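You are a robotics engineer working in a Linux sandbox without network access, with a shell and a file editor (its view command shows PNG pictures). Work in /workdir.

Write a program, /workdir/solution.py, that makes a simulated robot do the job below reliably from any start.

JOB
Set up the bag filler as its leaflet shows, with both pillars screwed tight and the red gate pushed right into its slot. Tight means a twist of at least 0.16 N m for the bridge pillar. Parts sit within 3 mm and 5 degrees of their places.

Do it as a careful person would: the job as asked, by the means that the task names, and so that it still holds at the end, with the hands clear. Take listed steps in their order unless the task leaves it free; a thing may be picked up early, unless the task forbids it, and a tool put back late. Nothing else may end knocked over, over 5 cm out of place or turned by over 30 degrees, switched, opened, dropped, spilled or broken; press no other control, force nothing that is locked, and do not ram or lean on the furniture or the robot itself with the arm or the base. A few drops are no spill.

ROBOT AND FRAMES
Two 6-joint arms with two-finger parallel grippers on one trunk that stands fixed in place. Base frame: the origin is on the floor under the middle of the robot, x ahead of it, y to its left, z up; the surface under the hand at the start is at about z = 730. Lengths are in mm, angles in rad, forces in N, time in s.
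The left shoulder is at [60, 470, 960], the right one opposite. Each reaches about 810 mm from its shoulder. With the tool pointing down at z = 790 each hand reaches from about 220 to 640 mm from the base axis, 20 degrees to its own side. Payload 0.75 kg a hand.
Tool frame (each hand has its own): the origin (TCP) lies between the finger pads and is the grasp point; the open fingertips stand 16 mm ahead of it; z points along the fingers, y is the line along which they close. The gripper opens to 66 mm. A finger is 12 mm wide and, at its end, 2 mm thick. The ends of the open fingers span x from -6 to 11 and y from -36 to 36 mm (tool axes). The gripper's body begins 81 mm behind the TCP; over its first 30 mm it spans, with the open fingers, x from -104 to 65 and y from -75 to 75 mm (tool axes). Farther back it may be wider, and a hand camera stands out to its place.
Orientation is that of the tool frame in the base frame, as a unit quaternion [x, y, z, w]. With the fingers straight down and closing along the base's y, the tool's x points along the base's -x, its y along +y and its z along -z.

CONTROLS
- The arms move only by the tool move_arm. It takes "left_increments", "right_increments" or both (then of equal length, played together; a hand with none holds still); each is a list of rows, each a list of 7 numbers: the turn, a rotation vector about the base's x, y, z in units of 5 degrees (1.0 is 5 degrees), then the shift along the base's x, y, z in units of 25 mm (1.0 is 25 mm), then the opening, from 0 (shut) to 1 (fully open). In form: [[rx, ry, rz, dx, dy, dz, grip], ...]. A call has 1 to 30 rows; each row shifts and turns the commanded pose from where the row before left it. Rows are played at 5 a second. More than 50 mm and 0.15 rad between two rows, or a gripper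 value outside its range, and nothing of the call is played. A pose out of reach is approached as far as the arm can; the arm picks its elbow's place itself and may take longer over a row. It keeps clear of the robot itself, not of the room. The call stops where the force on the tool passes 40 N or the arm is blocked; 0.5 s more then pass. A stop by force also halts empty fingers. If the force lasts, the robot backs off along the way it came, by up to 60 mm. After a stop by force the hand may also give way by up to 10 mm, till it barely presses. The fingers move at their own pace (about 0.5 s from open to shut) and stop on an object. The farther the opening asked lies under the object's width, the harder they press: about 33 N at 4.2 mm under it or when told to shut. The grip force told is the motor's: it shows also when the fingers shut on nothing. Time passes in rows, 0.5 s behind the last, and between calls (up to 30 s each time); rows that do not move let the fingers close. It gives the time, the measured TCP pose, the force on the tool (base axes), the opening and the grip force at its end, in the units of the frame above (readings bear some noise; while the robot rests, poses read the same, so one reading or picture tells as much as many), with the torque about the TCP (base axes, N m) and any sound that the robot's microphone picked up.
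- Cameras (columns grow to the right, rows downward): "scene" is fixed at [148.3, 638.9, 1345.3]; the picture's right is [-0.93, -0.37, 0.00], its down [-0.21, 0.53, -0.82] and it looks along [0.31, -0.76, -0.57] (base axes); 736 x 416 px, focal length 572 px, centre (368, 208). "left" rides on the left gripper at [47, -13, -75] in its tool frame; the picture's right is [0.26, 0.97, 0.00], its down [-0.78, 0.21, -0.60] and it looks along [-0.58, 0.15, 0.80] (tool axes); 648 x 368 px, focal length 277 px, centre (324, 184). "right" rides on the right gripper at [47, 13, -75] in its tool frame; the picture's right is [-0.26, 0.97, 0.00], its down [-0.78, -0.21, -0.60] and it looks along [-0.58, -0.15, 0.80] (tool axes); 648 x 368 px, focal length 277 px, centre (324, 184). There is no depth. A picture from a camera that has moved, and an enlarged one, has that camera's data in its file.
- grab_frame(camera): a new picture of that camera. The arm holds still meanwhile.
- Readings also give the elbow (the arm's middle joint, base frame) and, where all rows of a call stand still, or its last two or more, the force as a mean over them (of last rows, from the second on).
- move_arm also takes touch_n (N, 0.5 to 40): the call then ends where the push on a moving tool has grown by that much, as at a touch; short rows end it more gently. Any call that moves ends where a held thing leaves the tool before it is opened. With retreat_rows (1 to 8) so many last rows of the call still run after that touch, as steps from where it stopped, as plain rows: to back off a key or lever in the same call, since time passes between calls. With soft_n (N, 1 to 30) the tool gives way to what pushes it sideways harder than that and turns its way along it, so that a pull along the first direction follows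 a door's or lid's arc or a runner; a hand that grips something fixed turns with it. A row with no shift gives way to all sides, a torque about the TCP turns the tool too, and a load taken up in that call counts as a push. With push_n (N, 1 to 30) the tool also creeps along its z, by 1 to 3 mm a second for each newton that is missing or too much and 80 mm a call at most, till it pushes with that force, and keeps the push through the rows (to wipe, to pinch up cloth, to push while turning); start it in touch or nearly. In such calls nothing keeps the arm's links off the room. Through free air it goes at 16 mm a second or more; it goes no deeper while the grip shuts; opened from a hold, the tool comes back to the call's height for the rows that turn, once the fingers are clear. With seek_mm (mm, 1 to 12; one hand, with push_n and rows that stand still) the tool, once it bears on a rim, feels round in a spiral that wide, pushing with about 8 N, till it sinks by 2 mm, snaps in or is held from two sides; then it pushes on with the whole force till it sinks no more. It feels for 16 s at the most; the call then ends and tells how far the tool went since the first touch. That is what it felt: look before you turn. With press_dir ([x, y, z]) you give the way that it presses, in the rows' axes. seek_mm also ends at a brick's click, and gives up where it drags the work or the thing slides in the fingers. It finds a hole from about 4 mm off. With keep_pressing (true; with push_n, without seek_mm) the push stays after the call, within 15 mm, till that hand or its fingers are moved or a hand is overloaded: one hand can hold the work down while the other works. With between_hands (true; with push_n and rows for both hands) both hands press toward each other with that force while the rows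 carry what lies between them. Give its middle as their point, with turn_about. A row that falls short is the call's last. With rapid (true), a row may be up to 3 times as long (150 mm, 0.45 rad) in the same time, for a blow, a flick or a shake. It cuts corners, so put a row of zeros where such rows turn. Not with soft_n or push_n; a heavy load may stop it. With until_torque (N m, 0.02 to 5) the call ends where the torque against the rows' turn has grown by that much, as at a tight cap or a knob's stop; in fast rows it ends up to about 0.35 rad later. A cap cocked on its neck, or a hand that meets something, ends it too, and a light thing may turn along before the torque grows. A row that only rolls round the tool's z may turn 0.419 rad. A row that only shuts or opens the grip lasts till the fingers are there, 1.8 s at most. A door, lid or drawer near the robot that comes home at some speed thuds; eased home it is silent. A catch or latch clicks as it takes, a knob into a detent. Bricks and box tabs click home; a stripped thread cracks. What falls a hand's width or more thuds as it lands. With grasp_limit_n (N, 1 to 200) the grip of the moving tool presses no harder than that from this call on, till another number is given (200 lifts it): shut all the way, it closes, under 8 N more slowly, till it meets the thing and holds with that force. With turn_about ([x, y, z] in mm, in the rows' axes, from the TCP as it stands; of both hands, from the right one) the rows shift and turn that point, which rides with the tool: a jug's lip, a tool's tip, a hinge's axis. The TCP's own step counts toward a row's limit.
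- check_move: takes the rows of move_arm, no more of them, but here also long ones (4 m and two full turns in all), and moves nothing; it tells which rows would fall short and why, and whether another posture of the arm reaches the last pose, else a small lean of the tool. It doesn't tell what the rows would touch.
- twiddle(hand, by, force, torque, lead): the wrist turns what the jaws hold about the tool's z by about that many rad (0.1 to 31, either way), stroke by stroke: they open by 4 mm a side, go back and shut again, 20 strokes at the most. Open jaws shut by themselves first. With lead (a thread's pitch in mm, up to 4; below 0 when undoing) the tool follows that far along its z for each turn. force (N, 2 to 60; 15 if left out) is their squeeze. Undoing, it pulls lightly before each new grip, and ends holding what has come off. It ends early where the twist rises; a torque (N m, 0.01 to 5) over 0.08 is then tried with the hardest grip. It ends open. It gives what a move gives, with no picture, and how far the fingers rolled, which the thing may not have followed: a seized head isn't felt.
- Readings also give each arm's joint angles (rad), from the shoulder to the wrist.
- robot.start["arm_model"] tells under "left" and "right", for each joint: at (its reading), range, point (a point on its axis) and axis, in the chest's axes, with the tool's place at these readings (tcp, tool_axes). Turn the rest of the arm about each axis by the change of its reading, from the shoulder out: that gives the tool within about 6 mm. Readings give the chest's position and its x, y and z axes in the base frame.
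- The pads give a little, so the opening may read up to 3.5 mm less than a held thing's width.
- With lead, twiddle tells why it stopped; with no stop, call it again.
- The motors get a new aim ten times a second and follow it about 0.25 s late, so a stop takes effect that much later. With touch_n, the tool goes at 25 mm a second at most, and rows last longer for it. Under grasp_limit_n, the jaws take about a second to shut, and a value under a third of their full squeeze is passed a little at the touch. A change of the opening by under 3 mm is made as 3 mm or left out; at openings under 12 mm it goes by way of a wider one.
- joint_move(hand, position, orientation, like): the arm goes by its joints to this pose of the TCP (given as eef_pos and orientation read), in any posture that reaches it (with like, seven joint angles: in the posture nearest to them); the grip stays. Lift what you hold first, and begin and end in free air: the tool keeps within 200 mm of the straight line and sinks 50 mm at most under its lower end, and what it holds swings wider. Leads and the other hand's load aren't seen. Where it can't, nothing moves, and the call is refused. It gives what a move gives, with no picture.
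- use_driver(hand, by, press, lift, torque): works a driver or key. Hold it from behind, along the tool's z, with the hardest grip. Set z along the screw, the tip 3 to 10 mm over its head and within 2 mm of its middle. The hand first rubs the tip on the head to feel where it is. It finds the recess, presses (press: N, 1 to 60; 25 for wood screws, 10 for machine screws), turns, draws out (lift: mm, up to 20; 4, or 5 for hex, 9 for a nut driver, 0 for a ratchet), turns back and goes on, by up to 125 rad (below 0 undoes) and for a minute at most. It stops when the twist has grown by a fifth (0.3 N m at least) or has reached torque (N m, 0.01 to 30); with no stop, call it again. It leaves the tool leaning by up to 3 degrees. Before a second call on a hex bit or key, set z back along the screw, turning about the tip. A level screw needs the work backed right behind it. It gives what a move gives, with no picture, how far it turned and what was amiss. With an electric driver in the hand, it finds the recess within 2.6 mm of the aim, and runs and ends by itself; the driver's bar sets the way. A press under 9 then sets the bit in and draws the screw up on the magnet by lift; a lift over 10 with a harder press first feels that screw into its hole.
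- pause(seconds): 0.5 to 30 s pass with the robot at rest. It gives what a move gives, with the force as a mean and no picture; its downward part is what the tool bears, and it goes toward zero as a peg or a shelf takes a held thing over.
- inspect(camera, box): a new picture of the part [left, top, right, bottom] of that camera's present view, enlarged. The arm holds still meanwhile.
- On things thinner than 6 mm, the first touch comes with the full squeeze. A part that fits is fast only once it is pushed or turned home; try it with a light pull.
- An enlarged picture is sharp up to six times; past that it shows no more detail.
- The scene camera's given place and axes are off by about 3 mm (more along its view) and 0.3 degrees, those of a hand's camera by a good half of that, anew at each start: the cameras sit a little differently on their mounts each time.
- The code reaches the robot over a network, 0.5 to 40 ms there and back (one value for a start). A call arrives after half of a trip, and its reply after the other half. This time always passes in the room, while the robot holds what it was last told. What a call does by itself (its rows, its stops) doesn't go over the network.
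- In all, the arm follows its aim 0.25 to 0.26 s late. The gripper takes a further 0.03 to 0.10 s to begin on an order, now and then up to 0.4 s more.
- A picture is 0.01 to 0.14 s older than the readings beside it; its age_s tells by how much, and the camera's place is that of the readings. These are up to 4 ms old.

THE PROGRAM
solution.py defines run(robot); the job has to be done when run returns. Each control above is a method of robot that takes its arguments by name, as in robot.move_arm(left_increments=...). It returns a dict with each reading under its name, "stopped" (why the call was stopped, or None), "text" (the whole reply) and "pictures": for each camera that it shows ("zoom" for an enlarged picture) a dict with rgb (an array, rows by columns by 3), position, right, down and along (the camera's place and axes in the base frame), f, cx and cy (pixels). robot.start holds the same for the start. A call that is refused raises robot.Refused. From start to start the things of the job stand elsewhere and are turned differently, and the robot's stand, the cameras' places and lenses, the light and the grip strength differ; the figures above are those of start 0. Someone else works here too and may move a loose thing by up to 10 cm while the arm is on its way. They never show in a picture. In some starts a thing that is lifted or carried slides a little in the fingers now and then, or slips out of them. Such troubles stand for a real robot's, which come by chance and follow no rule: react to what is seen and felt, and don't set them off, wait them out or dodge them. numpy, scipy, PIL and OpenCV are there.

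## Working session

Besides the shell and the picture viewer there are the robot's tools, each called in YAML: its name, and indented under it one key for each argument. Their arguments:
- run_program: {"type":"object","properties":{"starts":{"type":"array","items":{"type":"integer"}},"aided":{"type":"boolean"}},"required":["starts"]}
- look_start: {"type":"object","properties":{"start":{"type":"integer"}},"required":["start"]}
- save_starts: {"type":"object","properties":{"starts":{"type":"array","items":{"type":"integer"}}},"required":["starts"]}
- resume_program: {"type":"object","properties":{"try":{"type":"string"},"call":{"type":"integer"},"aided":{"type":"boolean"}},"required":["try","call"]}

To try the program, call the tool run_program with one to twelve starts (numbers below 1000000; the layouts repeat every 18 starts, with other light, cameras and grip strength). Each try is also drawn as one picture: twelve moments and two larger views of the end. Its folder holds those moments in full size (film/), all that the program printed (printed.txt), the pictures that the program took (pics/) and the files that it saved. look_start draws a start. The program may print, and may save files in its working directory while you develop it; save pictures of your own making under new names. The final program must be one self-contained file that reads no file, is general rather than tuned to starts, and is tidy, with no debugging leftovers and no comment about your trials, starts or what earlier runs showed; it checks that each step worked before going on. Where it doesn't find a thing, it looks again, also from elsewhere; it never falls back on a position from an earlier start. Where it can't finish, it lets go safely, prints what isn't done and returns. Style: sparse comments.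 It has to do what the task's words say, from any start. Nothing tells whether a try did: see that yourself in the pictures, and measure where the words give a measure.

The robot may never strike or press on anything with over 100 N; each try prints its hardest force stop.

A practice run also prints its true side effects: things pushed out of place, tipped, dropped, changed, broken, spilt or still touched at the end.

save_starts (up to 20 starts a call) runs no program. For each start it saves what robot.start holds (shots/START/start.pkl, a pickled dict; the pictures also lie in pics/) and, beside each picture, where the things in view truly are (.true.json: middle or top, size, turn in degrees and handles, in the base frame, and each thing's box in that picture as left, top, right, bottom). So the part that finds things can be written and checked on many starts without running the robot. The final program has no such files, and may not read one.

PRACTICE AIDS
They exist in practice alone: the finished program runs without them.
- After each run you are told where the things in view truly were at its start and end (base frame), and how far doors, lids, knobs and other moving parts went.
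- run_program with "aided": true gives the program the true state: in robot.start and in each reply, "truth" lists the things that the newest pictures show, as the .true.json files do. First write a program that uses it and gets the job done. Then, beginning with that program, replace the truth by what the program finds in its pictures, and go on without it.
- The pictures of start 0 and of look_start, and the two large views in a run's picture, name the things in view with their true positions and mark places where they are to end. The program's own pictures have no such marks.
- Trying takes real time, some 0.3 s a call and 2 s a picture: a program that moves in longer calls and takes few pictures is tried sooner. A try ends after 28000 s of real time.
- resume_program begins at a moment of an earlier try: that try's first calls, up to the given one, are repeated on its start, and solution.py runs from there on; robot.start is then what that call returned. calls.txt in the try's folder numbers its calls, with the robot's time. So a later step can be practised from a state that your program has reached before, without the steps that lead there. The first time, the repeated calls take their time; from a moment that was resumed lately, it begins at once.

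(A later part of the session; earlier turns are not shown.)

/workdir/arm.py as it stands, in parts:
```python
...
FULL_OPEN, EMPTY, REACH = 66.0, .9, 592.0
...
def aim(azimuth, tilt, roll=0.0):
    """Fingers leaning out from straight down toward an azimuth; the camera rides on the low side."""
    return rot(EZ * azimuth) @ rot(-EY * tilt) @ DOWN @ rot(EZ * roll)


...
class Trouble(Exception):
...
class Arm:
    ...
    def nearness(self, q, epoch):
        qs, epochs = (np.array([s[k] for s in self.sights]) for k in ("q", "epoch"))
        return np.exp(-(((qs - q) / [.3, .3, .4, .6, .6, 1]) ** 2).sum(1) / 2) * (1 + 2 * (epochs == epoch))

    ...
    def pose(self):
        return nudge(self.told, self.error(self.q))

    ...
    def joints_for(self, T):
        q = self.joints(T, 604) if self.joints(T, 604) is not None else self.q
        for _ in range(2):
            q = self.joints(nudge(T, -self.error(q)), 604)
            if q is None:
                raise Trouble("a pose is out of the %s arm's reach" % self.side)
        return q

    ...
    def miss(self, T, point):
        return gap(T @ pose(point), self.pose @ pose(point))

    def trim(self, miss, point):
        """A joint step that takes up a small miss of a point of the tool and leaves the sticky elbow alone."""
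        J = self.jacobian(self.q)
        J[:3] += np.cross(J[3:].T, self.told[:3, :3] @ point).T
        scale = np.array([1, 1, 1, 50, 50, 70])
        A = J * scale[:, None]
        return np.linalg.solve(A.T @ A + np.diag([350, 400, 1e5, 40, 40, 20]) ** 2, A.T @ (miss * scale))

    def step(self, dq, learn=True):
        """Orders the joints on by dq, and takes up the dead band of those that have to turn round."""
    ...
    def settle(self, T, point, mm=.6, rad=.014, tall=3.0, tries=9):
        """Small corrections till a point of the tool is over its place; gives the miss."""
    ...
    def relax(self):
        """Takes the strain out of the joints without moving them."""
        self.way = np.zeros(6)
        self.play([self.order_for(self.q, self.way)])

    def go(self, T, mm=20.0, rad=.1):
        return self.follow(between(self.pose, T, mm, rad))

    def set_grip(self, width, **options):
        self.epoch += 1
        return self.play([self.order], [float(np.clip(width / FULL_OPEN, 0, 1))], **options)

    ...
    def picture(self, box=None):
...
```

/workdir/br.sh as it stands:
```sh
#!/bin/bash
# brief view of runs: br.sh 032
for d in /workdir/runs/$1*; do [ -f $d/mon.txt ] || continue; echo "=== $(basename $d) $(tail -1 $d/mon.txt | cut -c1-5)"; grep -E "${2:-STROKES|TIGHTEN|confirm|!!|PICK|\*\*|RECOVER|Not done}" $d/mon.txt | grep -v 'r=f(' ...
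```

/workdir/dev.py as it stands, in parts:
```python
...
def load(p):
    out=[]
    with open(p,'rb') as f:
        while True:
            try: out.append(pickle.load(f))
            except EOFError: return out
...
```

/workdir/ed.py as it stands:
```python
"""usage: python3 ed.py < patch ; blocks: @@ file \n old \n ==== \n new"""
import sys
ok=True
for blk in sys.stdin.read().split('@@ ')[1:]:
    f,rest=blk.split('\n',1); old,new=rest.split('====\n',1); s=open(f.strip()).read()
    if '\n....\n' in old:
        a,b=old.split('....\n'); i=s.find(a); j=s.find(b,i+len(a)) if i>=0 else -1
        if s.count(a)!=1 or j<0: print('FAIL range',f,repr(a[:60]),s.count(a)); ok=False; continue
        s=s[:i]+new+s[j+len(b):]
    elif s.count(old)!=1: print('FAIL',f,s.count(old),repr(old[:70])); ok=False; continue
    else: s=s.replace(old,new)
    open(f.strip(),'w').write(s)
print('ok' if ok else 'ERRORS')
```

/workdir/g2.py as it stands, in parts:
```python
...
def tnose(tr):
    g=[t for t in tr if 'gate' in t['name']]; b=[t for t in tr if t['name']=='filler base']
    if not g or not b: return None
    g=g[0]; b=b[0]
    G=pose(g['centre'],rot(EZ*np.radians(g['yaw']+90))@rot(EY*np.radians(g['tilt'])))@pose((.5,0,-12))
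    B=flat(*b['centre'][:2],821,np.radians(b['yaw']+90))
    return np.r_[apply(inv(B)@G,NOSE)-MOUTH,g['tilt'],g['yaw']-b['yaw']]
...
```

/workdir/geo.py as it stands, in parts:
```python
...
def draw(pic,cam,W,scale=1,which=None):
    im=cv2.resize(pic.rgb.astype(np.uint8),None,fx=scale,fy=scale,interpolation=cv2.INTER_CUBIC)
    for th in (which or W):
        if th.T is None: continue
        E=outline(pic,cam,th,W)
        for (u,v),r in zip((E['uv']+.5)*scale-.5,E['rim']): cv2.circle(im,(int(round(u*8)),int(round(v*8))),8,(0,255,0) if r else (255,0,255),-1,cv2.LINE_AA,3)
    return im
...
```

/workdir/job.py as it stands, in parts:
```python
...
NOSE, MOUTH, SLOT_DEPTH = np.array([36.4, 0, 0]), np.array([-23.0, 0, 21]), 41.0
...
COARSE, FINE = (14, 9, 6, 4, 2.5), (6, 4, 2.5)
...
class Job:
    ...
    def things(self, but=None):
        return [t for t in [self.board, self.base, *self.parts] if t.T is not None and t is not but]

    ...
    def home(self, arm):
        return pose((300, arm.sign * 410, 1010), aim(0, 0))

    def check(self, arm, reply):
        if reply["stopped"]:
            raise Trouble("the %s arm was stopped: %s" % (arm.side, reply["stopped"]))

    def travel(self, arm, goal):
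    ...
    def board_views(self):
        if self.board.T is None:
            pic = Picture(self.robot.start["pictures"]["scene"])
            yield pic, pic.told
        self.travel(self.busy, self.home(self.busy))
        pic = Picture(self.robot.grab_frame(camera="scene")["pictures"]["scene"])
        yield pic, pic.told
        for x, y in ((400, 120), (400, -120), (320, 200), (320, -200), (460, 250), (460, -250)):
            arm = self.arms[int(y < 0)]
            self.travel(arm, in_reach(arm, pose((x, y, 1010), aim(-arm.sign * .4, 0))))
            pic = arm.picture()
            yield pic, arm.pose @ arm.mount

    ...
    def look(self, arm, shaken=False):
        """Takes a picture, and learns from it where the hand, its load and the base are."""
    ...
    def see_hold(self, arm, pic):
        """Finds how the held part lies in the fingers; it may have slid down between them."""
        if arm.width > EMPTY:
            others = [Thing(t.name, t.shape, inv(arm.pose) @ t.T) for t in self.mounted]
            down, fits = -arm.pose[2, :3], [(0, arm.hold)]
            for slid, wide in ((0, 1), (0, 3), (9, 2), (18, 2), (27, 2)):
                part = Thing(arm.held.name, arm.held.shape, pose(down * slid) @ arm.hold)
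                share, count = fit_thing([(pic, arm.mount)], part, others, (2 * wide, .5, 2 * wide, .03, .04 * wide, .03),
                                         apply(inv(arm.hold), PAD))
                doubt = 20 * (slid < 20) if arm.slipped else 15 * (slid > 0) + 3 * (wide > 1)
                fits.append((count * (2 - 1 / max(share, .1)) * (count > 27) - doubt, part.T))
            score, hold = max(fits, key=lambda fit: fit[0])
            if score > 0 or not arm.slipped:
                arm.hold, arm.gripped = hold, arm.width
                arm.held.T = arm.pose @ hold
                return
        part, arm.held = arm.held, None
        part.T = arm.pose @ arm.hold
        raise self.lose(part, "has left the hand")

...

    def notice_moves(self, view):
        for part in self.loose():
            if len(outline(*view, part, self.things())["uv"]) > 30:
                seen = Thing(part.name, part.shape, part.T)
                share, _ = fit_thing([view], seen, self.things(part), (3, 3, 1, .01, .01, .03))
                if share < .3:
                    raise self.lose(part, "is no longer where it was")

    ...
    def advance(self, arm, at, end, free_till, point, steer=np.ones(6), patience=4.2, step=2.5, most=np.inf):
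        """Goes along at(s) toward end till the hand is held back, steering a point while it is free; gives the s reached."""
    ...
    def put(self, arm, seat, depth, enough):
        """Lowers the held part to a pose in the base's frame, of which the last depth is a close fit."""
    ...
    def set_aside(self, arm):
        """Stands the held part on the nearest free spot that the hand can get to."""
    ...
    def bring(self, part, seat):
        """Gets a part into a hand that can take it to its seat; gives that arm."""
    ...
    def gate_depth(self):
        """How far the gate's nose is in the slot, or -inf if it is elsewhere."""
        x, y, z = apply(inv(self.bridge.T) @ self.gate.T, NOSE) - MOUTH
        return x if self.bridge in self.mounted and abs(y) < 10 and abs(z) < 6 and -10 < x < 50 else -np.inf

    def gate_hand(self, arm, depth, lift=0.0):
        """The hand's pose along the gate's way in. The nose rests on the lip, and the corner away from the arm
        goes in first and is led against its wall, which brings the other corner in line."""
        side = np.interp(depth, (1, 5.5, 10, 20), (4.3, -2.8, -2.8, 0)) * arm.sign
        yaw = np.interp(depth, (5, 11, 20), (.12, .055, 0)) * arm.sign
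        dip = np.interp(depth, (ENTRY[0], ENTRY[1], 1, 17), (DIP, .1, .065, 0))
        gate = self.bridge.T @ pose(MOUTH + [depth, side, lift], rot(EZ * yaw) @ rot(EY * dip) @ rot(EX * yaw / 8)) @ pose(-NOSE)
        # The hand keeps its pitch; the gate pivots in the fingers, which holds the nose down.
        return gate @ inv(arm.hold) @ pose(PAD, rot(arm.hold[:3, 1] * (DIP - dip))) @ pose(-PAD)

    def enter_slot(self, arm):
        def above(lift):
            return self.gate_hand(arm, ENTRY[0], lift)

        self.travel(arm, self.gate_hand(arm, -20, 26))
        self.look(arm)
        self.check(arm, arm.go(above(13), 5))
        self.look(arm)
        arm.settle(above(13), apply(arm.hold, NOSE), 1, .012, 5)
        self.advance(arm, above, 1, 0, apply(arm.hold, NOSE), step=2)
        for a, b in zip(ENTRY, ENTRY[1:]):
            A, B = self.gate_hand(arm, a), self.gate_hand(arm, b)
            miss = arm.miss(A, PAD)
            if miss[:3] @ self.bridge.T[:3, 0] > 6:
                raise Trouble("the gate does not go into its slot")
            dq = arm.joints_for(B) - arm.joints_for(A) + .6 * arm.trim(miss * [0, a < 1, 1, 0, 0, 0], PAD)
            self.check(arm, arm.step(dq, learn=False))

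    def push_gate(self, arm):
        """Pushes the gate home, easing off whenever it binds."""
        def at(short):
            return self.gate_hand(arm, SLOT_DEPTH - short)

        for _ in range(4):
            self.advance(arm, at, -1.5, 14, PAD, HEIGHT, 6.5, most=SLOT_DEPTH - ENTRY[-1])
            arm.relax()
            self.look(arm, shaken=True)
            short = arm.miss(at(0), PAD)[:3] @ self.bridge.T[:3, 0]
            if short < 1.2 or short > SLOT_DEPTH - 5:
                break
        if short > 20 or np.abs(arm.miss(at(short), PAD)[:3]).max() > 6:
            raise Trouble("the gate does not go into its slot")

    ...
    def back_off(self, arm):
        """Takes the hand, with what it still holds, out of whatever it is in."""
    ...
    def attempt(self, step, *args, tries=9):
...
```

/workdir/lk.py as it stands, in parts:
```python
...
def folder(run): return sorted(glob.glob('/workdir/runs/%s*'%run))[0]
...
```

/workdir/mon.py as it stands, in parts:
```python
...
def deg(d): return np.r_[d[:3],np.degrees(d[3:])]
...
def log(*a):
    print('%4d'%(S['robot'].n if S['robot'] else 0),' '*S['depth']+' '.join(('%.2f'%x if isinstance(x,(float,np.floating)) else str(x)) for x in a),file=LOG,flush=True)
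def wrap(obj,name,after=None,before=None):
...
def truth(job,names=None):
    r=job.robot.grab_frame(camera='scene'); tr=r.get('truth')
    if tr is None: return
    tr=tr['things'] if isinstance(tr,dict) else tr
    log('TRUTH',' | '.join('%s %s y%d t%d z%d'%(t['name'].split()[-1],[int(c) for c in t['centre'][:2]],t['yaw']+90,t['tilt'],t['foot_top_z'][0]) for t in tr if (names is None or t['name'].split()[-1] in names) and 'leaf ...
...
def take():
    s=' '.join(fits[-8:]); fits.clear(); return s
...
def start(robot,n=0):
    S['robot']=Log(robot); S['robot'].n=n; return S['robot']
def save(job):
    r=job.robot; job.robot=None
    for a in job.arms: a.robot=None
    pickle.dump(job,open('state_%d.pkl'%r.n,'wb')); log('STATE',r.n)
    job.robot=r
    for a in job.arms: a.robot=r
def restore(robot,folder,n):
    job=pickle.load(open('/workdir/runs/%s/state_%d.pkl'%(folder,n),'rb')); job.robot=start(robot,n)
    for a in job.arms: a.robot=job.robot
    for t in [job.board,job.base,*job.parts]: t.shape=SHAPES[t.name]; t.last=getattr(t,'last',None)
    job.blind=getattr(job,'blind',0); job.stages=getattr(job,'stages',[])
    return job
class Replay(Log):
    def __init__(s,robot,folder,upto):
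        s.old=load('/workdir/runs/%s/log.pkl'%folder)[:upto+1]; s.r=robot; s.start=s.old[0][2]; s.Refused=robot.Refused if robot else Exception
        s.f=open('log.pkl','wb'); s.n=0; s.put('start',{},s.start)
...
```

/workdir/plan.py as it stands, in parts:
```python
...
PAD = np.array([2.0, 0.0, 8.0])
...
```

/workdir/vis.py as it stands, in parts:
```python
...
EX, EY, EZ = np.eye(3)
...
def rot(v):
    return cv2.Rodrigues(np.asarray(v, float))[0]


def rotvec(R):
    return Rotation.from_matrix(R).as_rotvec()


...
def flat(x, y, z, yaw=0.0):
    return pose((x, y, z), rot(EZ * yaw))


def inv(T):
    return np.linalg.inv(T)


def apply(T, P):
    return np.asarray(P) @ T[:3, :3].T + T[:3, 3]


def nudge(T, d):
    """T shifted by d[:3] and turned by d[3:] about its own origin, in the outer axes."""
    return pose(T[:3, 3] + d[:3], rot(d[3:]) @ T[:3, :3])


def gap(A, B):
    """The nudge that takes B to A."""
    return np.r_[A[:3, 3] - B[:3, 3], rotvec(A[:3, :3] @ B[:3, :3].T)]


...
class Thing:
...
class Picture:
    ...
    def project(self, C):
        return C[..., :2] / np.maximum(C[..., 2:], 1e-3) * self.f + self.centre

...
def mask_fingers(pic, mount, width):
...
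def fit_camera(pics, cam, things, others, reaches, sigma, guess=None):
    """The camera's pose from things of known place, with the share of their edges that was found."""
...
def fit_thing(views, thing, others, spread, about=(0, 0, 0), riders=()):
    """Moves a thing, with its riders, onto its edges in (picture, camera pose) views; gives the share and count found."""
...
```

```bash
cd /workdir && cat > g3.py <<'EOF'
import sys,re,glob; from lk import *; from job import *
for run in sys.argv[1:]:
  last=None
  for f in sorted(glob.glob(folder(run)+'/l[0-9]*.pkl')):
    d=pickle.load(open(f,'rb'))
    if d['held']!='gate': last=None; continue
    if last is not None and last>1: continue
    last=0 if last is None else last+1
    if last==1: continue
    h=d['hold']; g=d['first']
    print(run,f[-7:-4],'y-axis',np.degrees(h[[0,2],1]).round(1),'first',np.degrees(g[[0,2],1]).round(1),'grip pt',apply(h,(-33.4,0,16)).round(1),apply(g,(-33.4,0,16)).round(1),'pitch',*[np.degrees(np.arctan2(inv(x)[0,2],-inv(x)[2,2])).round(1) for x in (h,g)])
EOF
python3 g3.py 034 035 036 037 | sed 's/  */ /g'; cat lk.py
```

```text
034 004 y-axis [-0. -0.3] first [0. 0.2] grip pt [ 2. -0.2 7.4] [ 2.4 -0.3 7.2] pitch -0.2 -0.3
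034 006 y-axis [-0.1 -0.5] first [0. 0.2] grip pt [ 1.9 -0.1 7.6] [ 2.4 -0.3 7.2] pitch -0.2 -0.3
034 012 y-axis [-0.1 0.4] first [-0. -0.] grip pt [ 1.8 0.4 10.3] [ 2.4 0.5 10.3] pitch 8.1 5.8
034 014 y-axis [0.1 0.5] first [-0. -0.] grip pt [ 1.7 0.3 10.5] [ 2.4 0.5 10.3] pitch 9.4 5.8
035 004 y-axis [-0. -0.4] first [-0.1 0.1] grip pt [ 2.2 -0.4 6.6] [ 2.1 -0.5 6.3] pitch -0.2 -0.1
035 006 y-axis [-0.2 -0.6] first [-0.1 0.1] grip pt [ 2.1 -0.3 6.5] [ 2.1 -0.5 6.3] pitch -0.1 -0.1
035 012 y-axis [ 0.4 -0.6] first [0.3 0.1] grip pt [ 3.1 -1.4 7.2] [ 4.2 -1.5 7.1] pitch 12.3 12.5
035 014 y-axis [-0. -1.1] first [0.3 0.1] grip pt [ 3. -1.3 7.5] [ 4.2 -1.5 7.1] pitch 11.9 12.5
035 030 y-axis [ 0.2 -0.4] first [-0. 0.] grip pt [ 1. -0.8 6.5] [ 1.7 -0.9 6.4] pitch 11.9 12.0
035 032 y-axis [ 0. -0.6] first [-0. 0.] grip pt [ 0.9 -0.8 6.9] [ 1.7 -0.9 6.4] pitch 11.6 12.0
035 048 y-axis [ 0. -0.3] first [-0.1 0.2] grip pt [ 2.1 -1. 8.5] [ 2.5 -1.1 8.3] pitch 18.5 18.3
035 050 y-axis [-0. -0.3] first [-0.1 0.2] grip pt [ 2.1 -0.9 8.7] [ 2.5 -1.1 8.3] pitch 18.3 18.3
036 004 y-axis [ 0.1 -0.1] first [-0.3 -0.3] grip pt [2.5 0.6 6.8] [2.9 0.6 6.1] pitch -0.0 -0.1
036 006 y-axis [0.2 0.1] first [-0.3 -0.3] grip pt [2.5 0.5 6.7] [2.9 0.6 6.1] pitch 0.0 -0.1
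036 012 y-axis [-0.3 0.2] first [ 0.3 -0. ] grip pt [ 1.5 -0.3 6.8] [ 1.5 -0.3 6.9] pitch 12.2 11.9
036 014 y-axis [-0.4 -0. ] first [ 0.3 -0. ] grip pt [ 1.4 -0.3 7. ] [ 1.5 -0.3 6.9] pitch 11.9 11.9
036 063 y-axis [ 1.6 -1.3] first [ 0.2 -0. ] grip pt [ 1.6 -1.4 9. ] [ 1.6 -1.7 9.5] pitch 6.6 6.3
036 065 y-axis [ 2.2 -2.5] first [ 0.2 -0. ] grip pt [ 1.6 -1.1 8.9] [ 1.6 -1.7 9.5] pitch 9.3 6.3
036 071 y-axis [0.4 0.2] first [ 0.4 -0.2] grip pt [1.8 0.4 7.7] [3. 0.5 8.4] pitch 18.2 17.9
036 073 y-axis [0.7 0.3] first [ 0.4 -0.2] grip pt [1.9 0.3 7.3] [3. 0.5 8.4] pitch 18.3 17.9
036 087 y-axis [0.6 0.6] first [-0.2 0.2] grip pt [ 2.5 -0.4 10.4] [ 2.7 -0.4 7.5] pitch 39.4 36.0
036 089 y-axis [1.1 1.2] first [-0.2 0.2] grip pt [ 2.7 -0.4 9.6] [ 2.7 -0.4 7.5] pitch 39.8 36.0
037 004 y-axis [ 0.1 -0.4] first [-0.1 0. ] grip pt [ 1.4 -0.3 6.3] [ 1.7 -0.4 6. ] pitch -0.3 -0.5
037 006 y-axis [ 0.4 -0.7] first [-0.1 0. ] grip pt [ 1.1 -0.1 6.2] [ 1.7 -0.4 6. ] pitch 1.9 -0.5
037 012 y-axis [ 1. -1.2] first [ 0.2 -0. ] grip pt [ 2.3 -1.8 7.4] [ 3.3 -2. 7.1] pitch 11.9 12.3
037 014 y-axis [ 0.7 -1.6] first [ 0.2 -0. ] grip pt [ 2.3 -1.7 7.4] [ 3.3 -2. 7.1] pitch 11.8 12.3
037 079 y-axis [-0.5 -0.3] first [-0.1 0.1] grip pt [ 1.3 -1. 7.4] [ 2. -1. 7.3] pitch 18.0 18.0
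037 081 y-axis [-0.8 -0.6] first [-0.1 0.1] grip pt [ 1.2 -0.9 7.8] [ 2. -1. 7.3] pitch 17.7 18.0
"""offline access to stored looks: python3 lk.py run n [scale [x0 y0 x1 y1]] -> tmp/a.png"""
import sys,glob; from dev import *; from vis import *; from geo import draw,savem
def folder(run): return sorted(glob.glob('/workdir/runs/%s*'%run))[0]
def look(run,n):
    d=pickle.load(open('%s/l%03d.pkl'%(folder(run),n),'rb'))
    p=Picture(dict(rgb=d['rgb'],f=d['f'],cx=d['centre'][0]+.5,cy=d['centre'][1]+.5,right=EX,down=EY,along=EZ,position=EX*0))
    p.blocked=np.unpackbits(d['blocked'])[:p.blocked.size].reshape(p.blocked.shape)
    return p,d,[Thing(n,SHAPES[n],T) for n,T in d['things']]
if __name__=='__main__':
    s=float(sys.argv[3]) if len(sys.argv)>3 else 1; ims=[]
    for n in sys.argv[2].split(','):
        p,d,W=look(sys.argv[1],int(n)); im=draw(p,d['cam'],W,s)
        if len(sys.argv)>4:
            x0,y0,x1,y1=(int(int(v)*s) for v in sys.argv[4:8]); im=im[y0:y1,x0:x1]
        ims.append(im)
    savem(ims,'/workdir/tmp/a.png',min(len(ims),max(1,int(1900//ims[0].shape[1]))))
```

```bash
cd /workdir && cp job.py tmp/job_v4.py && python3 ed.py <<'EOF'
@@ job.py
        return pose((300, arm.sign * 410, 1010), aim(0, 0))
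====
        """Out of the other hand's way, with the camera on the board."""
        return pose((300, arm.sign * 410, 1010), aim(-arm.sign * 1.3, .45))
@@ job.py
    def see_hold(self, arm, pic):
....
        part, arm.held = arm.held, None
====
    def side_views(self, part):
        """An enlarged view of a part through the parked hand's camera, if that shows it."""
        arm, hand = self.arms[self.busy is self.arms[0]], self.busy
        if arm.grip < 1 or not arm.sights or arm.nearness(arm.q, arm.epoch).max() < 2.9:
            arm.set_grip(FULL_OPEN)
            self.look(arm)
        cam = arm.pose @ arm.mount
        at = apply(inv(cam), (part.T[:3, 3] + self.base.T[:3, 3] + EZ * 100) / 2)
        half = np.array([120, 68]) * arm.lens.f / at[2]
        corners = arm.lens.project(at) + [-half, half]
        if (corners < 0).any() or (corners > arm.lens.size).any():
            return []
        pic = arm.picture(corners.astype(int).ravel().tolist())
        mask_fingers(pic, inv(hand.pose) @ cam, hand.width)
        cam, _, share, count = fit_camera([pic], cam, [self.base, *self.mounted], self.things(), COARSE, (2, .006))
        return [(pic, cam)] * int(share > .5 and count > 40)

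    def see_hold(self, arm, pic):
        """Finds how the held part lies in the fingers; it may have slid down between them."""
        if arm.width > EMPTY:
            others = [Thing(t.name, t.shape, inv(arm.pose) @ t.T) for t in self.mounted]
            down, fits, views = -arm.pose[2, :3], [(0, arm.hold)], [(pic, arm.mount)]
            if arm.held is self.gate:
                self.gate.T = arm.pose @ arm.hold
                views += [(side, inv(arm.pose) @ cam) for side, cam in self.side_views(self.gate)]
            skew = .03 if arm.gripped < 10 else .004
            for slid, wide in ((0, 1), (0, 3), (9, 2), (18, 2), (27, 2)):
                part = Thing(arm.held.name, arm.held.shape, pose(down * slid) @ arm.hold)
                share, count = fit_thing(views, part, others, (2 * wide, .5, 2 * wide, skew, .04 * wide, skew), apply(inv(arm.hold), PAD))
                doubt = 20 * (slid < 20) if arm.slipped else 15 * (slid > 0) + 3 * (wide > 1)
                fits.append((count * (2 - 1 / max(share, .1)) * (count > 27) - doubt, part.T))
            score, hold = max(fits, key=lambda fit: fit[0])
            if score > 0 or not arm.slipped:
                arm.hold, arm.gripped = hold, arm.width
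                arm.held.T = arm.pose @ hold
                return
        part, arm.held = arm.held, None
@@ job.py
        arm.held, arm.hold, arm.gripped = part, inv(arm.pose) @ part.T, arm.width
====
        # The fingers centre the part and turn it square.
        off = gap(inv(arm.pose) @ part.T @ tool @ pose(PAD), pose(PAD)) * [1, 0, 1, 0, 1, 0]
        arm.held, arm.hold, arm.gripped = part, nudge(pose(PAD), off) @ inv(tool @ pose(PAD)), arm.width
@@ arm.py
        self.mount = inv(self.told) @ Picture(start["pictures"][side]).told
====
        self.lens = Picture(start["pictures"][side])
        self.mount = inv(self.told) @ self.lens.told
@@ job.py
    def gate_hand(self, arm, depth, lift=0.0):
....
            raise Trouble("the gate does not go into its slot")

    def slide_gate(self):
====
    def gate_hand(self, arm, depth, lift=0.0):
        """The hand's pose along the gate's way in. The nose rests on the lip, and the corner away from the arm
        goes in first and is swung against its wall, which brings the other corner in line."""
        side = np.interp(depth, (4, 7.5, 10, 14), (4.3, -3, -2, 0)) * arm.sign
        yaw = np.interp(depth, (4, 7.5, 10, 12), (.135, .045, .01, 0)) * arm.sign
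        dip = np.interp(depth, (ENTRY[0], ENTRY[1], 4, 14, SLOT_DEPTH), (DIP, .1, .06, .022, .008))
        gate = self.bridge.T @ pose(MOUTH + [depth, side, lift], rot(EZ * yaw) @ rot(EY * dip) @ rot(EX * yaw / 8)) @ pose(-NOSE)
        # The hand keeps its pitch; the gate pivots in the fingers, which holds the nose down.
        return gate @ inv(arm.hold) @ pose(PAD, rot(arm.hold[:3, 1] * (DIP - dip))) @ pose(-PAD)

    def enter_slot(self, arm):
        def above(lift):
            return self.gate_hand(arm, ENTRY[0], lift)

        self.travel(arm, self.gate_hand(arm, -20, 26))
        self.look(arm)
        self.check(arm, arm.go(above(13), 5))
        self.look(arm)
        arm.settle(above(13), apply(arm.hold, NOSE), 1, .012, 5)
        self.advance(arm, above, 1, 0, apply(arm.hold, NOSE), step=2)
        for a, b in zip(ENTRY, ENTRY[1:]):
            A, B = self.gate_hand(arm, a), self.gate_hand(arm, b)
            dq = arm.joints_for(B) - arm.joints_for(A) + .6 * arm.trim(arm.miss(A, PAD) * [0, a < 2, 1, 0, 0, 0], PAD)
            self.check(arm, arm.step(dq, learn=False))
        arm.relax()
        self.look(arm, shaken=True)
        if self.gate_depth() < 3:
            raise Trouble("the gate does not go into its slot")

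    def push_gate(self, arm):
        """Pushes the gate home, easing off whenever it binds."""
        def at(short):
            depth = SLOT_DEPTH - short
            gate = self.bridge.T @ pose(MOUTH + [depth, 0, 0], rot(EY * np.interp(depth, (5, SLOT_DEPTH), (.03, .008)))) @ pose(-NOSE)
            return gate @ inv(arm.hold)

        for _ in range(4):
            self.advance(arm, at, -1.5, -1.5, PAD, SQUARE, 6)
            arm.relax()
            self.look(arm, shaken=True)
            if not 3 < self.gate_depth() < SLOT_DEPTH - 1.2:
                break
        if self.gate_depth() < 15:
            raise Trouble("the gate binds in its slot")

    def slide_gate(self):
@@ job.py
        return x if self.bridge in self.mounted and abs(y) < 10 and abs(z) < 6 and -10 < x < 50 else -np.inf
====
        return x if self.bridge in self.mounted and abs(y) < 10 and abs(z) < 7 and -12 < x < 50 else -np.inf
@@ job.py
ENTRY, DIP = (-5.7, -4.7, -3.2, -1.6, 0, 1.5, 3, 4.2, 5.5, 7.5, 10, 12.5, 15, 17.5, 20), .12
HEIGHT = np.eye(6)[2]
====
ENTRY, DIP = (-5.5, -4.3, -2.7, -1, .7, 2.4, 4, 4.9, 5.8, 6.6, 7.5, 8.7, 10, 12, 14), .12
SQUARE = np.array([0, 1, 1, 1, 0, 1])
@@ job.py
            if arm.held is self.gate and self.gate_depth() > -10:
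                arm.go(pose(-self.bridge.T[:3, 0] * (self.gate_depth() + 14)) @ arm.pose, 4)
====
            for _ in range(4):
                if arm.held is self.gate and self.gate_depth() > -8:
                    arm.go(pose(-self.bridge.T[:3, 0] * (self.gate_depth() + 16)) @ arm.pose, 4)
                    self.gate.T = arm.pose @ arm.hold
@@ mon.py
    for a in job.arms: a.robot=job.robot
====
    for a in job.arms:
        a.robot=job.robot
        if not hasattr(a,'lens'): a.lens=Picture(load('/workdir/runs/%s/log.pkl'%folder)[0][2]['pictures'][a.side])
@@ mon.py
wrap(Job,'notice_moves',lambda st,r,*a: log('others',take()))
====
wrap(Job,'notice_moves',lambda st,r,*a: log('others',take()))
def side_a(st,r,job,part): S['side']=r; fits.append('SIDE%d'%len(r))
wrap(Job,'side_views',side_a)
def tnose(tr):
    g=[t for t in tr if 'gate' in t['name']]; b=[t for t in tr if t['name']=='filler base']
    if not g or not b: return None
    g=g[0]; b=b[0]
    G=pose(g['centre'],rot(EZ*np.radians(g['yaw']+90))@rot(EY*np.radians(g['tilt'])))@pose((.5,0,-12))
    return np.r_[apply(inv(flat(*b['centre'][:2],821,np.radians(b['yaw']+90)))@G,NOSE)-MOUTH,g['tilt'],g['yaw']-b['yaw']].round(1)
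def nose(job):
    G=inv(job.bridge.T)@job.gate.T; return np.r_[apply(G,NOSE)-MOUTH,np.degrees(rotvec(G[:3,:3]))].round(1)
@@ mon.py
    log('look',S['n'],arm.side[0],arm.pose[:3,3].round(1),'surp',deg(gap(arm.pose,st[0])),'base',deg(gap(job.base.T,st[2]))[[0,1,5]],take(),*(['hold',deg(gap(arm.hold@pose(apply(inv(arm.first_hold),PAD)),arm.first_hold@pose(apply(inv(arm.first_hold),PAD))))] if arm.held else []))
====
    for p,c in S.pop('side',[]): cv2.imwrite('s%03d.jpg'%S['n'],draw(p,c,job.things())[...,::-1])
    if arm.held is job.gate and job.bridge in job.mounted: log('NOSE',nose(job),'true',tnose(job.robot.last.get('truth',[])))
    log('look',S['n'],arm.side[0],arm.pose[:3,3].round(1),'surp',deg(gap(arm.pose,st[0])),'base',deg(gap(job.base.T,st[2]))[[0,1,5]],take(),*(['hold',deg(gap(arm.hold@pose(apply(inv(arm.first_hold),PAD)),arm.first_hold@pose(apply(inv(arm.first_hold),PAD))))] if arm.held else []))
@@ mon.py
    s=' '.join(fits[-8:]); fits.clear(); return s
====
    s=' '.join(fits[-10:]); fits.clear(); return s
@@ dev.py
            r=getattr(s.r,name)(**k); s.put(name,k,r); return r
====
            r=getattr(s.r,name)(**k); s.put(name,k,r)
            if name!='inspect': s.last=r
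            return r
EOF
cat > solution.py <<'EOF'
import sys; sys.path.insert(0,'/workdir')
from mon import *
def run(robot):
    job=restore(robot,'032_start1',600)
    try:
        seat = job.mounted[job.bridge] @ pose(MOUTH - NOSE + EX * SLOT_DEPTH)
        for a in sorted(job.arms,key=lambda a:a is not job.busy): job.travel(a,job.home(a))
        arm=job.bring(job.gate,seat); save(job)
        gh=job.gate_hand
        for side,roll,dip,yaw,x in ((0,0,0,0,0),(2,0,0,0,0),(-2,0,0,0,0),(0,1,0,0,0),(0,-1,0,0,0),(0,0,0,0,1.5),(0,0,0,0,-1.5)):
            E=pose(NOSE+EY*side*arm.sign+EX*x,rot(np.radians([roll*arm.sign,dip,yaw*arm.sign])))@pose(-NOSE)
            job.gate_hand=lambda arm,*a,**k: gh(arm,*a,**k)@arm.hold@E@inv(arm.hold)
            try:
                job.enter_slot(arm)
                job.push_gate(arm)
                log('RESULT',side,roll,dip,yaw,x,'depth',job.gate_depth(),'pitch',np.degrees(np.arctan2(inv(arm.hold)[0,2],-inv(arm.hold)[2,2])))
            except Trouble as e: log('RESULT',side,roll,dip,yaw,x,e)
            job.back_off(arm); job.look(arm)
            del job.gate_hand
            if np.arctan2(inv(arm.hold)[0,2],-inv(arm.hold)[2,2])<.05:
                job.set_aside(arm); arm=job.bring(job.gate,seat)
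        job.attempt(job.slide_gate)
    except: log(traceback.format_exc())
    truth(job)
EOF
```

```text
ok
```

resume_program:
  try: "032_start1"
  call: 600
  aided: true

```text
start 1: the program ran to its end; ended at 1563 s after 913 calls; force stops 0; side effects: none; picture: runs/038_start1/film.png
truly, at the start (base frame, mm): catch cup middle [401.0, 70.0, 758.0], turned -46.0 degrees; hopper bridge middle [362.0, -74.0, 759.0], turned -4.0 degrees; slide gate middle [406.0, 178.0, 763.0], turned -90.0 degrees; button hopper middle [540.0, -240.0, 782.0], turned -90.0 degrees; hopper cover middle [358.0, -227.0, 754.0], turned 60.0 degrees; bridge pillar middle [550.0, 165.0, 788.0], turned -90.0 degrees; bridge pillar middle [550.0, 105.0, 788.0], turned -90.0 degrees; filler board middle [450.0, -50.0, 744.0], turned -90.0 degrees; filler base middle [510.0, -50.0, 753.0], turned -90.0 degrees
truly, at the end (base frame, mm): catch cup middle [513.0, -48.0, 774.0], turned -80.0 degrees; hopper bridge middle [413.0, -132.0, 759.0], turned -87.0 degrees; slide gate middle [396.0, -133.0, 773.0], turned -87.0 degrees; button hopper middle [542.0, -239.0, 782.0], turned -90.0 degrees; hopper cover middle [360.0, -226.0, 754.0], turned 60.0 degrees; bridge pillar middle [512.0, -117.0, 805.0], turned -131.0 degrees; bridge pillar middle [513.0, 19.0, 805.0], turned -113.0 degrees; filler board middle [452.0, -49.0, 744.0], turned -90.0 degrees; filler base middle [512.0, -49.0, 753.0], turned -90.0 degrees
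```

```bash
cd /workdir && ./br.sh 038 "RESULT|!!|PICK|RECOVER|confirm|to -1.50 |NOSE|Error|line" 130
```

```text
=== 038_start1 1513 
 604 PICK gate 2 left t0 w24 az0>0 to [344. 40. 739.] cost 0.9
 621 NOSE [-47.5 226.7 -56.4 -0.1 0.3 -0.3] true [-45.1 227.4 -56. 0. -1. ]
 626 NOSE [-118.2 87. -71.3 -0.1 1.4 0.3] true [-117.3 87.4 -71.6 1. -1. ]
 632 NOSE [-118. 88.1 -96.9 -0.1 0.3 0.2] true [-117.1 90. -98. 0. 0. ]
 638 NOSE [-116.1 86.2 -101.5 -0.6 -0.5 0.2] true [-115.3 88. -103.6 1. 0. ]
 642 PICK gate 1 right t12 w24 az0>0 to [501. -49. 842.] cost 2.2
 660 NOSE [-115.3 85.9 -68. -0.4 0.6 -0.5] true [-114.1 88.4 -67. 0. -1. ]
 665 NOSE [-19.3 -4.4 26.3 -0.5 6.9 -7.8] true [-19.2 -3.9 25.6 7. -8. ]
 668 NOSE [-6.4 -4.8 12.8 -0.3 7. -7.8] true [-6.2 -4.9 12.6 7. -8. ]
 690 NOSE [ 9.8 -0.3 0.7 0.9 0.4 -0.2] true [9.7 0. 1.4 1. 0. ]
 708 advance 18 to -1.50 reached -0.88 off [ 0.23 1.11 0.46 -0.85 1.34 -0.05] F [-15.4 -13. 0.1]
 711 NOSE [40.7 0.6 0.3 -1.1 1.9 -0.1] true [40.5 1. 0.7 2. 0. ]
 711 RESULT 0 0 0 0 0 depth 40.72 pitch 5.03
 716 NOSE [-15.8 2. 34. -1. 1.6 -0.2] true [-15.3 3. 34.4 1. 0. ]
 720 NOSE [-20. -6.8 27.8 -0.1 7.1 -7.7] true [-20.2 -6.9 27.6 7. -8. ]
 723 NOSE [-6.6 -7. 11.8 -0.4 7. -7.7] true [-5.9 -6.9 12.2 6. -8. ]
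 750 NOSE [23.7 1.8 1.5 0.4 0.5 -0.7] true [24.6 0.1 0.4 1. -3. ]
 761 advance 11 to -1.50 reached -0.08 off [ 0.17 2.18 1.13 -2.21 0.87 0.33] F [-16.9 -13.5 0.4]
 764 NOSE [40.1 1.6 -1.6 -2.2 1.4 0.2] true [40.7 0.4 -0.6 1. -1. ]
 764 RESULT 2 0 0 0 0 depth 40.08 pitch -0.18
 769 NOSE [-16.4 3.4 32.9 -1.9 0. -0.1] true [-15.3 3.4 31.4 1. -1. ]
 774 NOSE [-59.2 -89.4 -67. 0.1 -0.1 0.4] true [-58.3 -89.6 -68.6 1. -1. ]
 781 NOSE [-58.1 -87.1 -96.1 -0.1 0.3 0.2] true [-56.1 -86.6 -97. 0. -1. ]
 788 NOSE [ -57.2 -87.5 -101.9 -0.1 -0.5 0. ] true [ -56.1 -86.6 -103. 0. -1. ]
 792 PICK gate 1 right t12 w24 az-1>0 to [501. -49. 842.] cost 2.4
 807 NOSE [-57. -86.6 -68. -0.3 0.7 -0.6] true [-56.3 -85.6 -68.6 1. -1. ]
 811 NOSE [-18.2 -2.4 24.3 -0.6 7. -7.8] true [-17.3 -2.5 23.6 7. -9. ]
 814 NOSE [-5.5 -2.1 13.5 -0.6 7.2 -7.8] true [-4.3 -1.5 12.6 7. -9. ]
 836 NOSE [ 1.1 -0.7 0.5 -0.7 -0.2 1.4] true [ 0.7 -0.4 -0.6 1. 1. ]
 836 !! enter_slot Trouble the gate does not go into its slot
 836 RESULT -2 0 0 0 0 the gate does not go into its slot
 841 NOSE [-18.6 -2.3 32.3 -0.9 -0.1 1.7] true [-18.3 -0.7 31.4 1. 2. ]
 845 NOSE [-20.9 -4.2 27.6 -1.5 7. -7.6] true [-20.2 -2.9 27.6 7. -8. ]
 848 NOSE [-5.7 -3.9 13.6 -1.6 6.8 -7.5] true [-5.1 -2.3 12.6 7. -7. ]
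 869 NOSE [20.8 0.2 1.1 -1.1 0.4 -0.3] true [21.7 0.4 0.4 1. -1. ]
 881 advance 12 to -1.50 reached -0.49 off [ 0.11 1.29 0.95 -1.55 0.5 0.33] F [-15.6 -12.2 1.5]
 884 NOSE [40.4 0.8 -0.7 -1.5 1. -0.2] true [40.7 1. -0.6 1. 0. ]
 884 RESULT 0 1 0 0 0 depth 40.42 pitch -1.66
 889 NOSE [-17.1 0.5 33.4 -1.4 0.3 -0.3] true [-16.3 1. 33.4 1. 0. ]
 894 NOSE [-60.6 -88.4 -67.8 0.1 -0.3 -0.3] true [-59.1 -88. -69. 0. 0. ]
 900 NOSE [-58.5 -87.9 -95.6 -0.1 -0.2 -0.6] true [-57.1 -88.6 -97. 0. -1. ]
 907 NOSE [ -58.9 -86.7 -101.8 0.1 0.2 -0.6] true [ -56.1 -87.6 -103. 0. -1. ]
 911 PICK gate 1 right t12 w24 az0>0 to [501. -49. 842.] cost 2.3
 923 NOSE [-54.3 -81.9 -64.6 -0.1 -0.3 -0.8] true [-53.3 -81.6 -65.6 1. -1. ]
 927 NOSE [-19.5 -5.7 26.4 0.5 6.4 -7.6] true [-17.9 -4.9 26.2 6. -8. ]
 930 NOSE [-3.6 -5.8 12.7 0.6 6.9 -7.7] true [-3.2 -4.9 12.6 7. -8. ]
 960 NOSE [11.3 0.4 0.8 0.6 0.9 0.3] true [11.7 0.4 0.4 1. -1. ]
 976 advance 16 to -1.50 reached -0.14 off [ 0.19 0.88 1.26 -1.74 0.97 0.29] F [-16. -12.5 -0.3]
 979 NOSE [40.9 0.8 1. -1.8 0.5 0.3] true [41.5 0.4 -0.3 2. -1. ]
 979 RESULT 0 -1 0 0 0 depth 40.86 pitch 4.80
 984 NOSE [-16.7 0.4 33.2 -2.1 1.7 0.4] true [-16.5 0.4 32.7 2. -1. ]
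 988 NOSE [-17.2 -4.6 26.7 -0.4 6.9 -8. ] true [-17.3 -4.5 25.6 7. -9. ]
 991 NOSE [-3.3 -4.6 12.5 -0.5 7.1 -7.9] true [-3.3 -4.5 11.6 7. -9. ]
1013 NOSE [13.6 0.4 -0. 0.6 -2.6 -0.1] true [13.5 1.4 -2.3 2. -1. ]
1029 advance 16 to -1.50 reached -0.58 off [-0.18 0.94 -0.61 -1.41 -1.23 0.33] F [-16. -14.3 -0.5]
1032 NOSE [41.2 0.4 0.2 -1.3 -0.7 -0.1] true [41.7 0.4 -0.6 1. -1. ]
1032 RESULT 0 0 0 0 1.50 depth 41.21 pitch -3.67
1037 NOSE [-21.1 3.2 28.1 -1.2 4.2 0.2] true [-19. 4. 28.5 4. 0. ]
1042 NOSE [-58.3 -89.8 -65.8 -0.2 -0.7 0. ] true [-57.1 -90. -67. 0. 0. ]
1048 NOSE [-58.4 -88.6 -96. -0.1 0.4 0.2] true [-56.3 -88. -96.6 1. 0. ]
1055 NOSE [ -57.7 -86.8 -102.7 0.3 -0.2 -0. ] true [ -56.1 -87. -103. 0. 0. ]
1059 PICK gate 1 right t12 w24 az0>0 to [502. -49. 842.] cost 2.4
1072 NOSE [-57.6 -83.9 -66.9 0.2 0.5 -0.1] true [-56.3 -84. -67.6 1. 0. ]
1076 NOSE [-20.3 -5.1 26.2 -0.6 6.9 -8. ] true [-18.9 -4.9 26.2 6. -8. ]
1079 NOSE [-7.7 -3.9 12. -0.6 6.9 -8.1] true [-6.9 -3.9 12.2 6. -8. ]
1102 NOSE [-0.3 -1.8 0.9 -0.3 -1.2 1.4] true [-0.6 -0.1 -1.3 2. 3. ]
1102 !! enter_slot Trouble the gate does not go into its slot
1102 RESULT 0 0 0 0 -1.50 the gate does not go into its slot
1107 NOSE [-17.2 -3. 34.4 -0.2 -1.7 1.5] true [-16.8 -2.1 31.1 3. 3. ]
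1111 NOSE [-19.6 -3.9 27.3 -0.4 6.6 -7.4] true [-17.8 -2.7 27.2 6. -6. ]
1114 NOSE [-6.2 -5.2 12.3 -0.5 7. -7.7] true [-4.8 -4.3 12.2 6. -7. ]
1135 NOSE [16.4 5.8 2.7 -1.2 0.4 1.2] true [17.6 0.1 0.4 1. -3. ]
1139 advance 4 to -1.50 reached 23.74 off [-0.4 5.54 2.62 -2.96 -0.27 0.6 ] F [-16.5 -14.5 -1.2]
1142 NOSE [16.1 5. 3. -3. 0.3 1.8] true [17.2 0.1 0.1 3. -3. ]
1146 advance 4 to -1.50 reached 23.77 off [-0.34 4.72 2.17 -4.12 -0.13 0.45] F [-17. -15.1 -1. ]
1149 NOSE [16.7 3.2 2.6 -4.2 -0.7 0. ] true [18.1 0.5 0.1 3. -4. ]
1152 advance 3 to -1.50 reached 24.19 off [-0.63 4.46 0.3 -4.74 -1.57 0.42] F [-0.3 2.4 2.3]
1155 NOSE [15.8 3.4 4.7 -4.7 -0.4 -0.5] true [18.2 0.1 1.1 3. -3. ]
1159 advance 4 to -1.50 reached 23.59 off [-0.62 4.78 -2.36 -6.25 -0.43 1.23] F [-4.2 -0.2 3.1]
1162 NOSE [16.9 3.9 5.1 -6.1 -3. 1. ] true [18. 1. -1.5 4. 0. ]
1164 !! release Trouble a pose is out of the right arm's reach
1164 RECOVER False
1167 PICK gate 1 right t18 w24 az0>0 to [504. -48. 842.] cost 1.3
1184 advance 4 to -1.50 reached 21.96 off [-0.84 4.44 -0.57 -6.91 -2.52 -1.57] F [-12.4 -13.4 2.4]
1187 NOSE [14.6 0.5 2.6 -6.7 -1.3 -1.5] true [19.2 0.1 0.1 3. -3. ]
1191 advance 4 to -1.50 reached 25.82 off [-0.66 5.11 0.69 -6.93 -1.13 -1.4 ] F [ -9.5 -10.9 0.9]
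1194 NOSE [15.4 0.4 3.1 -6.8 -0.2 -1.4] true [19.2 0.1 0.1 3. -3. ]
1198 advance 4 to -1.50 reached 24.64 off [-0.47 4.11 0.88 -6.58 -0.02 -1.05] F [-11.1 -11.4 1.8]
1201 NOSE [15.4 0.1 2.4 -6.6 0.5 -1.5] true [20.2 0.7 0.1 3. -2. ]
1205 advance 4 to -1.50 reached 24.53 off [-0.3 4.09 0.87 -6.85 1.15 -1.61] F [-13.5 -13.5 2.8]
1208 NOSE [16. -1. 1.9 -6.8 1.2 -1.7] true [20.2 1.4 0.1 3. -1. ]
1212 !! confirm Trouble the gate does not sit at its place
1212 RECOVER False
1215 PICK gate 1 right t18 w24 az-1>0 to [505. -49. 842.] cost 1.3
1228 advance 4 to -1.50 reached 20.43 off [-0.68 3.05 -0.29 -4.3 -1.54 -1.03] F [-10.3 -10.1 -1.2]
1231 NOSE [16.9 0.3 1.7 -4.3 -1.5 -0.9] true [20.2 0.7 -0.9 3. -2. ]
1235 advance 4 to -1.50 reached 23.55 off [-0.89 3.6 -0.87 -4.83 -2.13 -0.79] F [-10.9 -10.2 0.2]
1238 NOSE [17.6 0.1 2.7 -4.8 -1.1 -1. ] true [21.2 0.7 0.1 3. -2. ]
1242 advance 4 to -1.50 reached 22.36 off [-0.73 4.13 0.06 -5.38 -1.45 -1.51] F [-13.7 -15.1 1.8]
1245 NOSE [17.9 -0.2 3.5 -5.3 -0.3 -1.6] true [20.9 0.1 0.5 4. -3. ]
1249 advance 4 to -1.50 reached 22.13 off [-0.35 3.65 2.5 -5.58 0.39 -1.65] F [-10.7 -12. 1.4]
1252 NOSE [18.4 -0.2 3.1 -5.5 1.1 -1.8] true [22. 0.7 1.5 4. -2. ]
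1256 !! confirm Trouble the gate does not sit at its place
1256 RECOVER True
1259 PICK gate 1 right t18 w24 az-1>0 to [505. -49. 842.] cost 1.2
1288 advance 13 to -1.50 reached 1.23 off [-0.14 1.41 -0.08 -3.06 -0.81 -0.13] F [-9.4 -8.4 1.5]
1291 NOSE [39.7 0.4 -0.9 -3. 1.9 0.2] true [40.4 -0.3 -1.3 2. -2. ]
1295 advance 4 to -1.50 reached 0.40 off [ 0.4 2.6 1.05 -2.78 2.35 -0.09] F [-14.5 -13.5 1.6]
1298 NOSE [39.5 0.8 -0.5 -2.8 2.2 -0.1] true [40.7 -0.3 -0.6 1. -2. ]
1302 advance 4 to -1.50 reached -1.67 off [ 0.59 0.1 3.18 -3.24 3.07 -0.62] F [-9.8 -9.7 0.5]
1305 NOSE [39. -2.1 -2.5 -3.3 5.3 -0.9] true [41.9 0. 1. 0. 0. ]
1309 advance 4 to -1.50 reached -0.10 off [ 1.02 1.6 1.98 -2.8 6.44 -0.64] F [-15.1 -15. 2.8]
1312 NOSE [ 36.6 -1.3 -10.3 -3. 11.6 -0.8] true [41.7 1. -0.6 1. 0. ]
1312 !! slide_gate Trouble the gate binds in its slot
1312 RECOVER False
1317 NOSE [34.8 -2.5 16.8 -3.3 12.6 -0.8] true [39.5 0. 26.7 2. 0. ]
1321 NOSE [-24.4 -4.7 4.4 0.3 20.6 -7.6] true [-20.6 -3.4 27.8 5. -7. ]
1324 NOSE [-8.1 -4.3 8.8 -0.5 8. -8. ] true [-15.8 -0.8 18.2 18. -7. ]
1349 NOSE [ 7.8 -13.2 -7.3 -3. 4.8 1. ] true [ -3.4 -10.9 -1.9 20. 2. ]
1349 !! enter_slot Trouble the gate does not go into its slot
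1349 RECOVER False
1354 NOSE [ 5.8 -17.1 19.5 -3.6 5.4 0.8] true [ -5.4 -13.9 26.1 20. 2. ]
1358 NOSE [-21. -3.9 23.7 -0.7 7.1 -7.2] true [-30.8 -0.8 33.2 18. -7. ]
1361 NOSE [-7.1 -5.3 10. -0.9 7.3 -7.6] true [-16.8 -1.8 19.2 18. -7. ]
1383 NOSE [13.5 -4.8 -7. -0.9 6.1 -0. ] true [ 2.4 -2.5 1.2 18. 1. ]
1383 !! enter_slot Trouble the gate does not go into its slot
1383 RECOVER True
1388 NOSE [11.9 -6.3 20.7 -1.3 6.7 -0.7] true [ 0.4 -4. 30.2 18. 0. ]
1394 NOSE [-59.7 -88.1 -68.6 -0. 0.4 0.7] true [-77.2 -87.5 -68. 24. 1. ]
1400 NOSE [-60.1 -88.9 -96.2 -0.3 0.4 0.3] true [-77.2 -87.5 -95. 24. 1. ]
1406 NOSE [-57.2 -86.6 -99.7 0.5 -0.4 -0.1] true [-74.6 -86. -99.5 25. 0. ]
1410 !! watch Trouble the gate is no longer where it was
1410 RECOVER False
1461 !! survey Trouble not found: gate
1461 RECOVER False
1512 !! survey Trouble not found: gate
1512 !! attempt Trouble not found: gate
 File "solution.py", line 22, in run
 File "/workdir/mon.py", line 17, in g
 File "/workdir/job.py", line 611, in attempt
```

```bash
cd /workdir && cat > g4.py <<'EOF'
"""per-call true nose and hand PAD offset: g4.py run n0 look from to side"""
import sys,re; from lk import *; from job import *
run=sys.argv[1]; L=load(folder(run)+'/log.pkl'); n0,look_n,a,b=map(int,sys.argv[2:6]); side=sys.argv[6]
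p,d,W=look(run,look_n); br=[t for t in W if t.name=='bridge'][0].T
told=lambda r: pose(r[side+'_eef_pos'],Rotation.from_quat(r[side+'_orientation']).as_matrix())
call=[int(l.split()[0]) for l in open(folder(run)+'/mon.txt') if re.search(r'look %d '%look_n,l)][-1]
E=d['cam']@inv(d['mount'])@inv(told([x[2] for x in L[:call-n0+1] if side+"_eef_pos" in x[2]][-1]))
for i in range(a,b+1):
    n,k,r=L[i-n0]
    if n!='move_arm' or side+'_increments' not in k: continue
    G=inv(br)@E@told(r)@d['hold']; H=apply(G,(-33.4,0,16))-MOUTH+[69.8,0,-16]; rows=np.array(k[side+'_increments']).sum(0)
    g=[t for t in r['truth'] if 'gate' in t['name']][0]; B=[t for t in r['truth'] if t['name']=='filler base'][0]
    sg=1 if H[2]>g['centre'][2]-854 else -1
    T=pose(g['centre'],rot(EZ*np.radians(g['yaw']+90))@rot(EY*np.radians(g['tilt']*sg)))@pose((.5,0,-12))
    N=apply(inv(flat(*B['centre'][:2],821,np.radians(B['yaw']+90)))@T,NOSE)-MOUTH
    print(i,'true',N.round(1),'t',g['tilt']*sg,'y',int(g['yaw']-B['yaw']),'| pad',H.round(1),'rpy',np.degrees(rotvec(G[:3,:3])).round(1),'d',(rows[3:6]*25).round(1),'base',B['centre'][:2])
EOF
grep -E "look" runs/038_start1/mon.txt | awk '$1==814 || $1==1079 || $1==1114 {print $1,$2,$3}'
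```

```text
814 look 34
1079 look 69
1114 look 73
```

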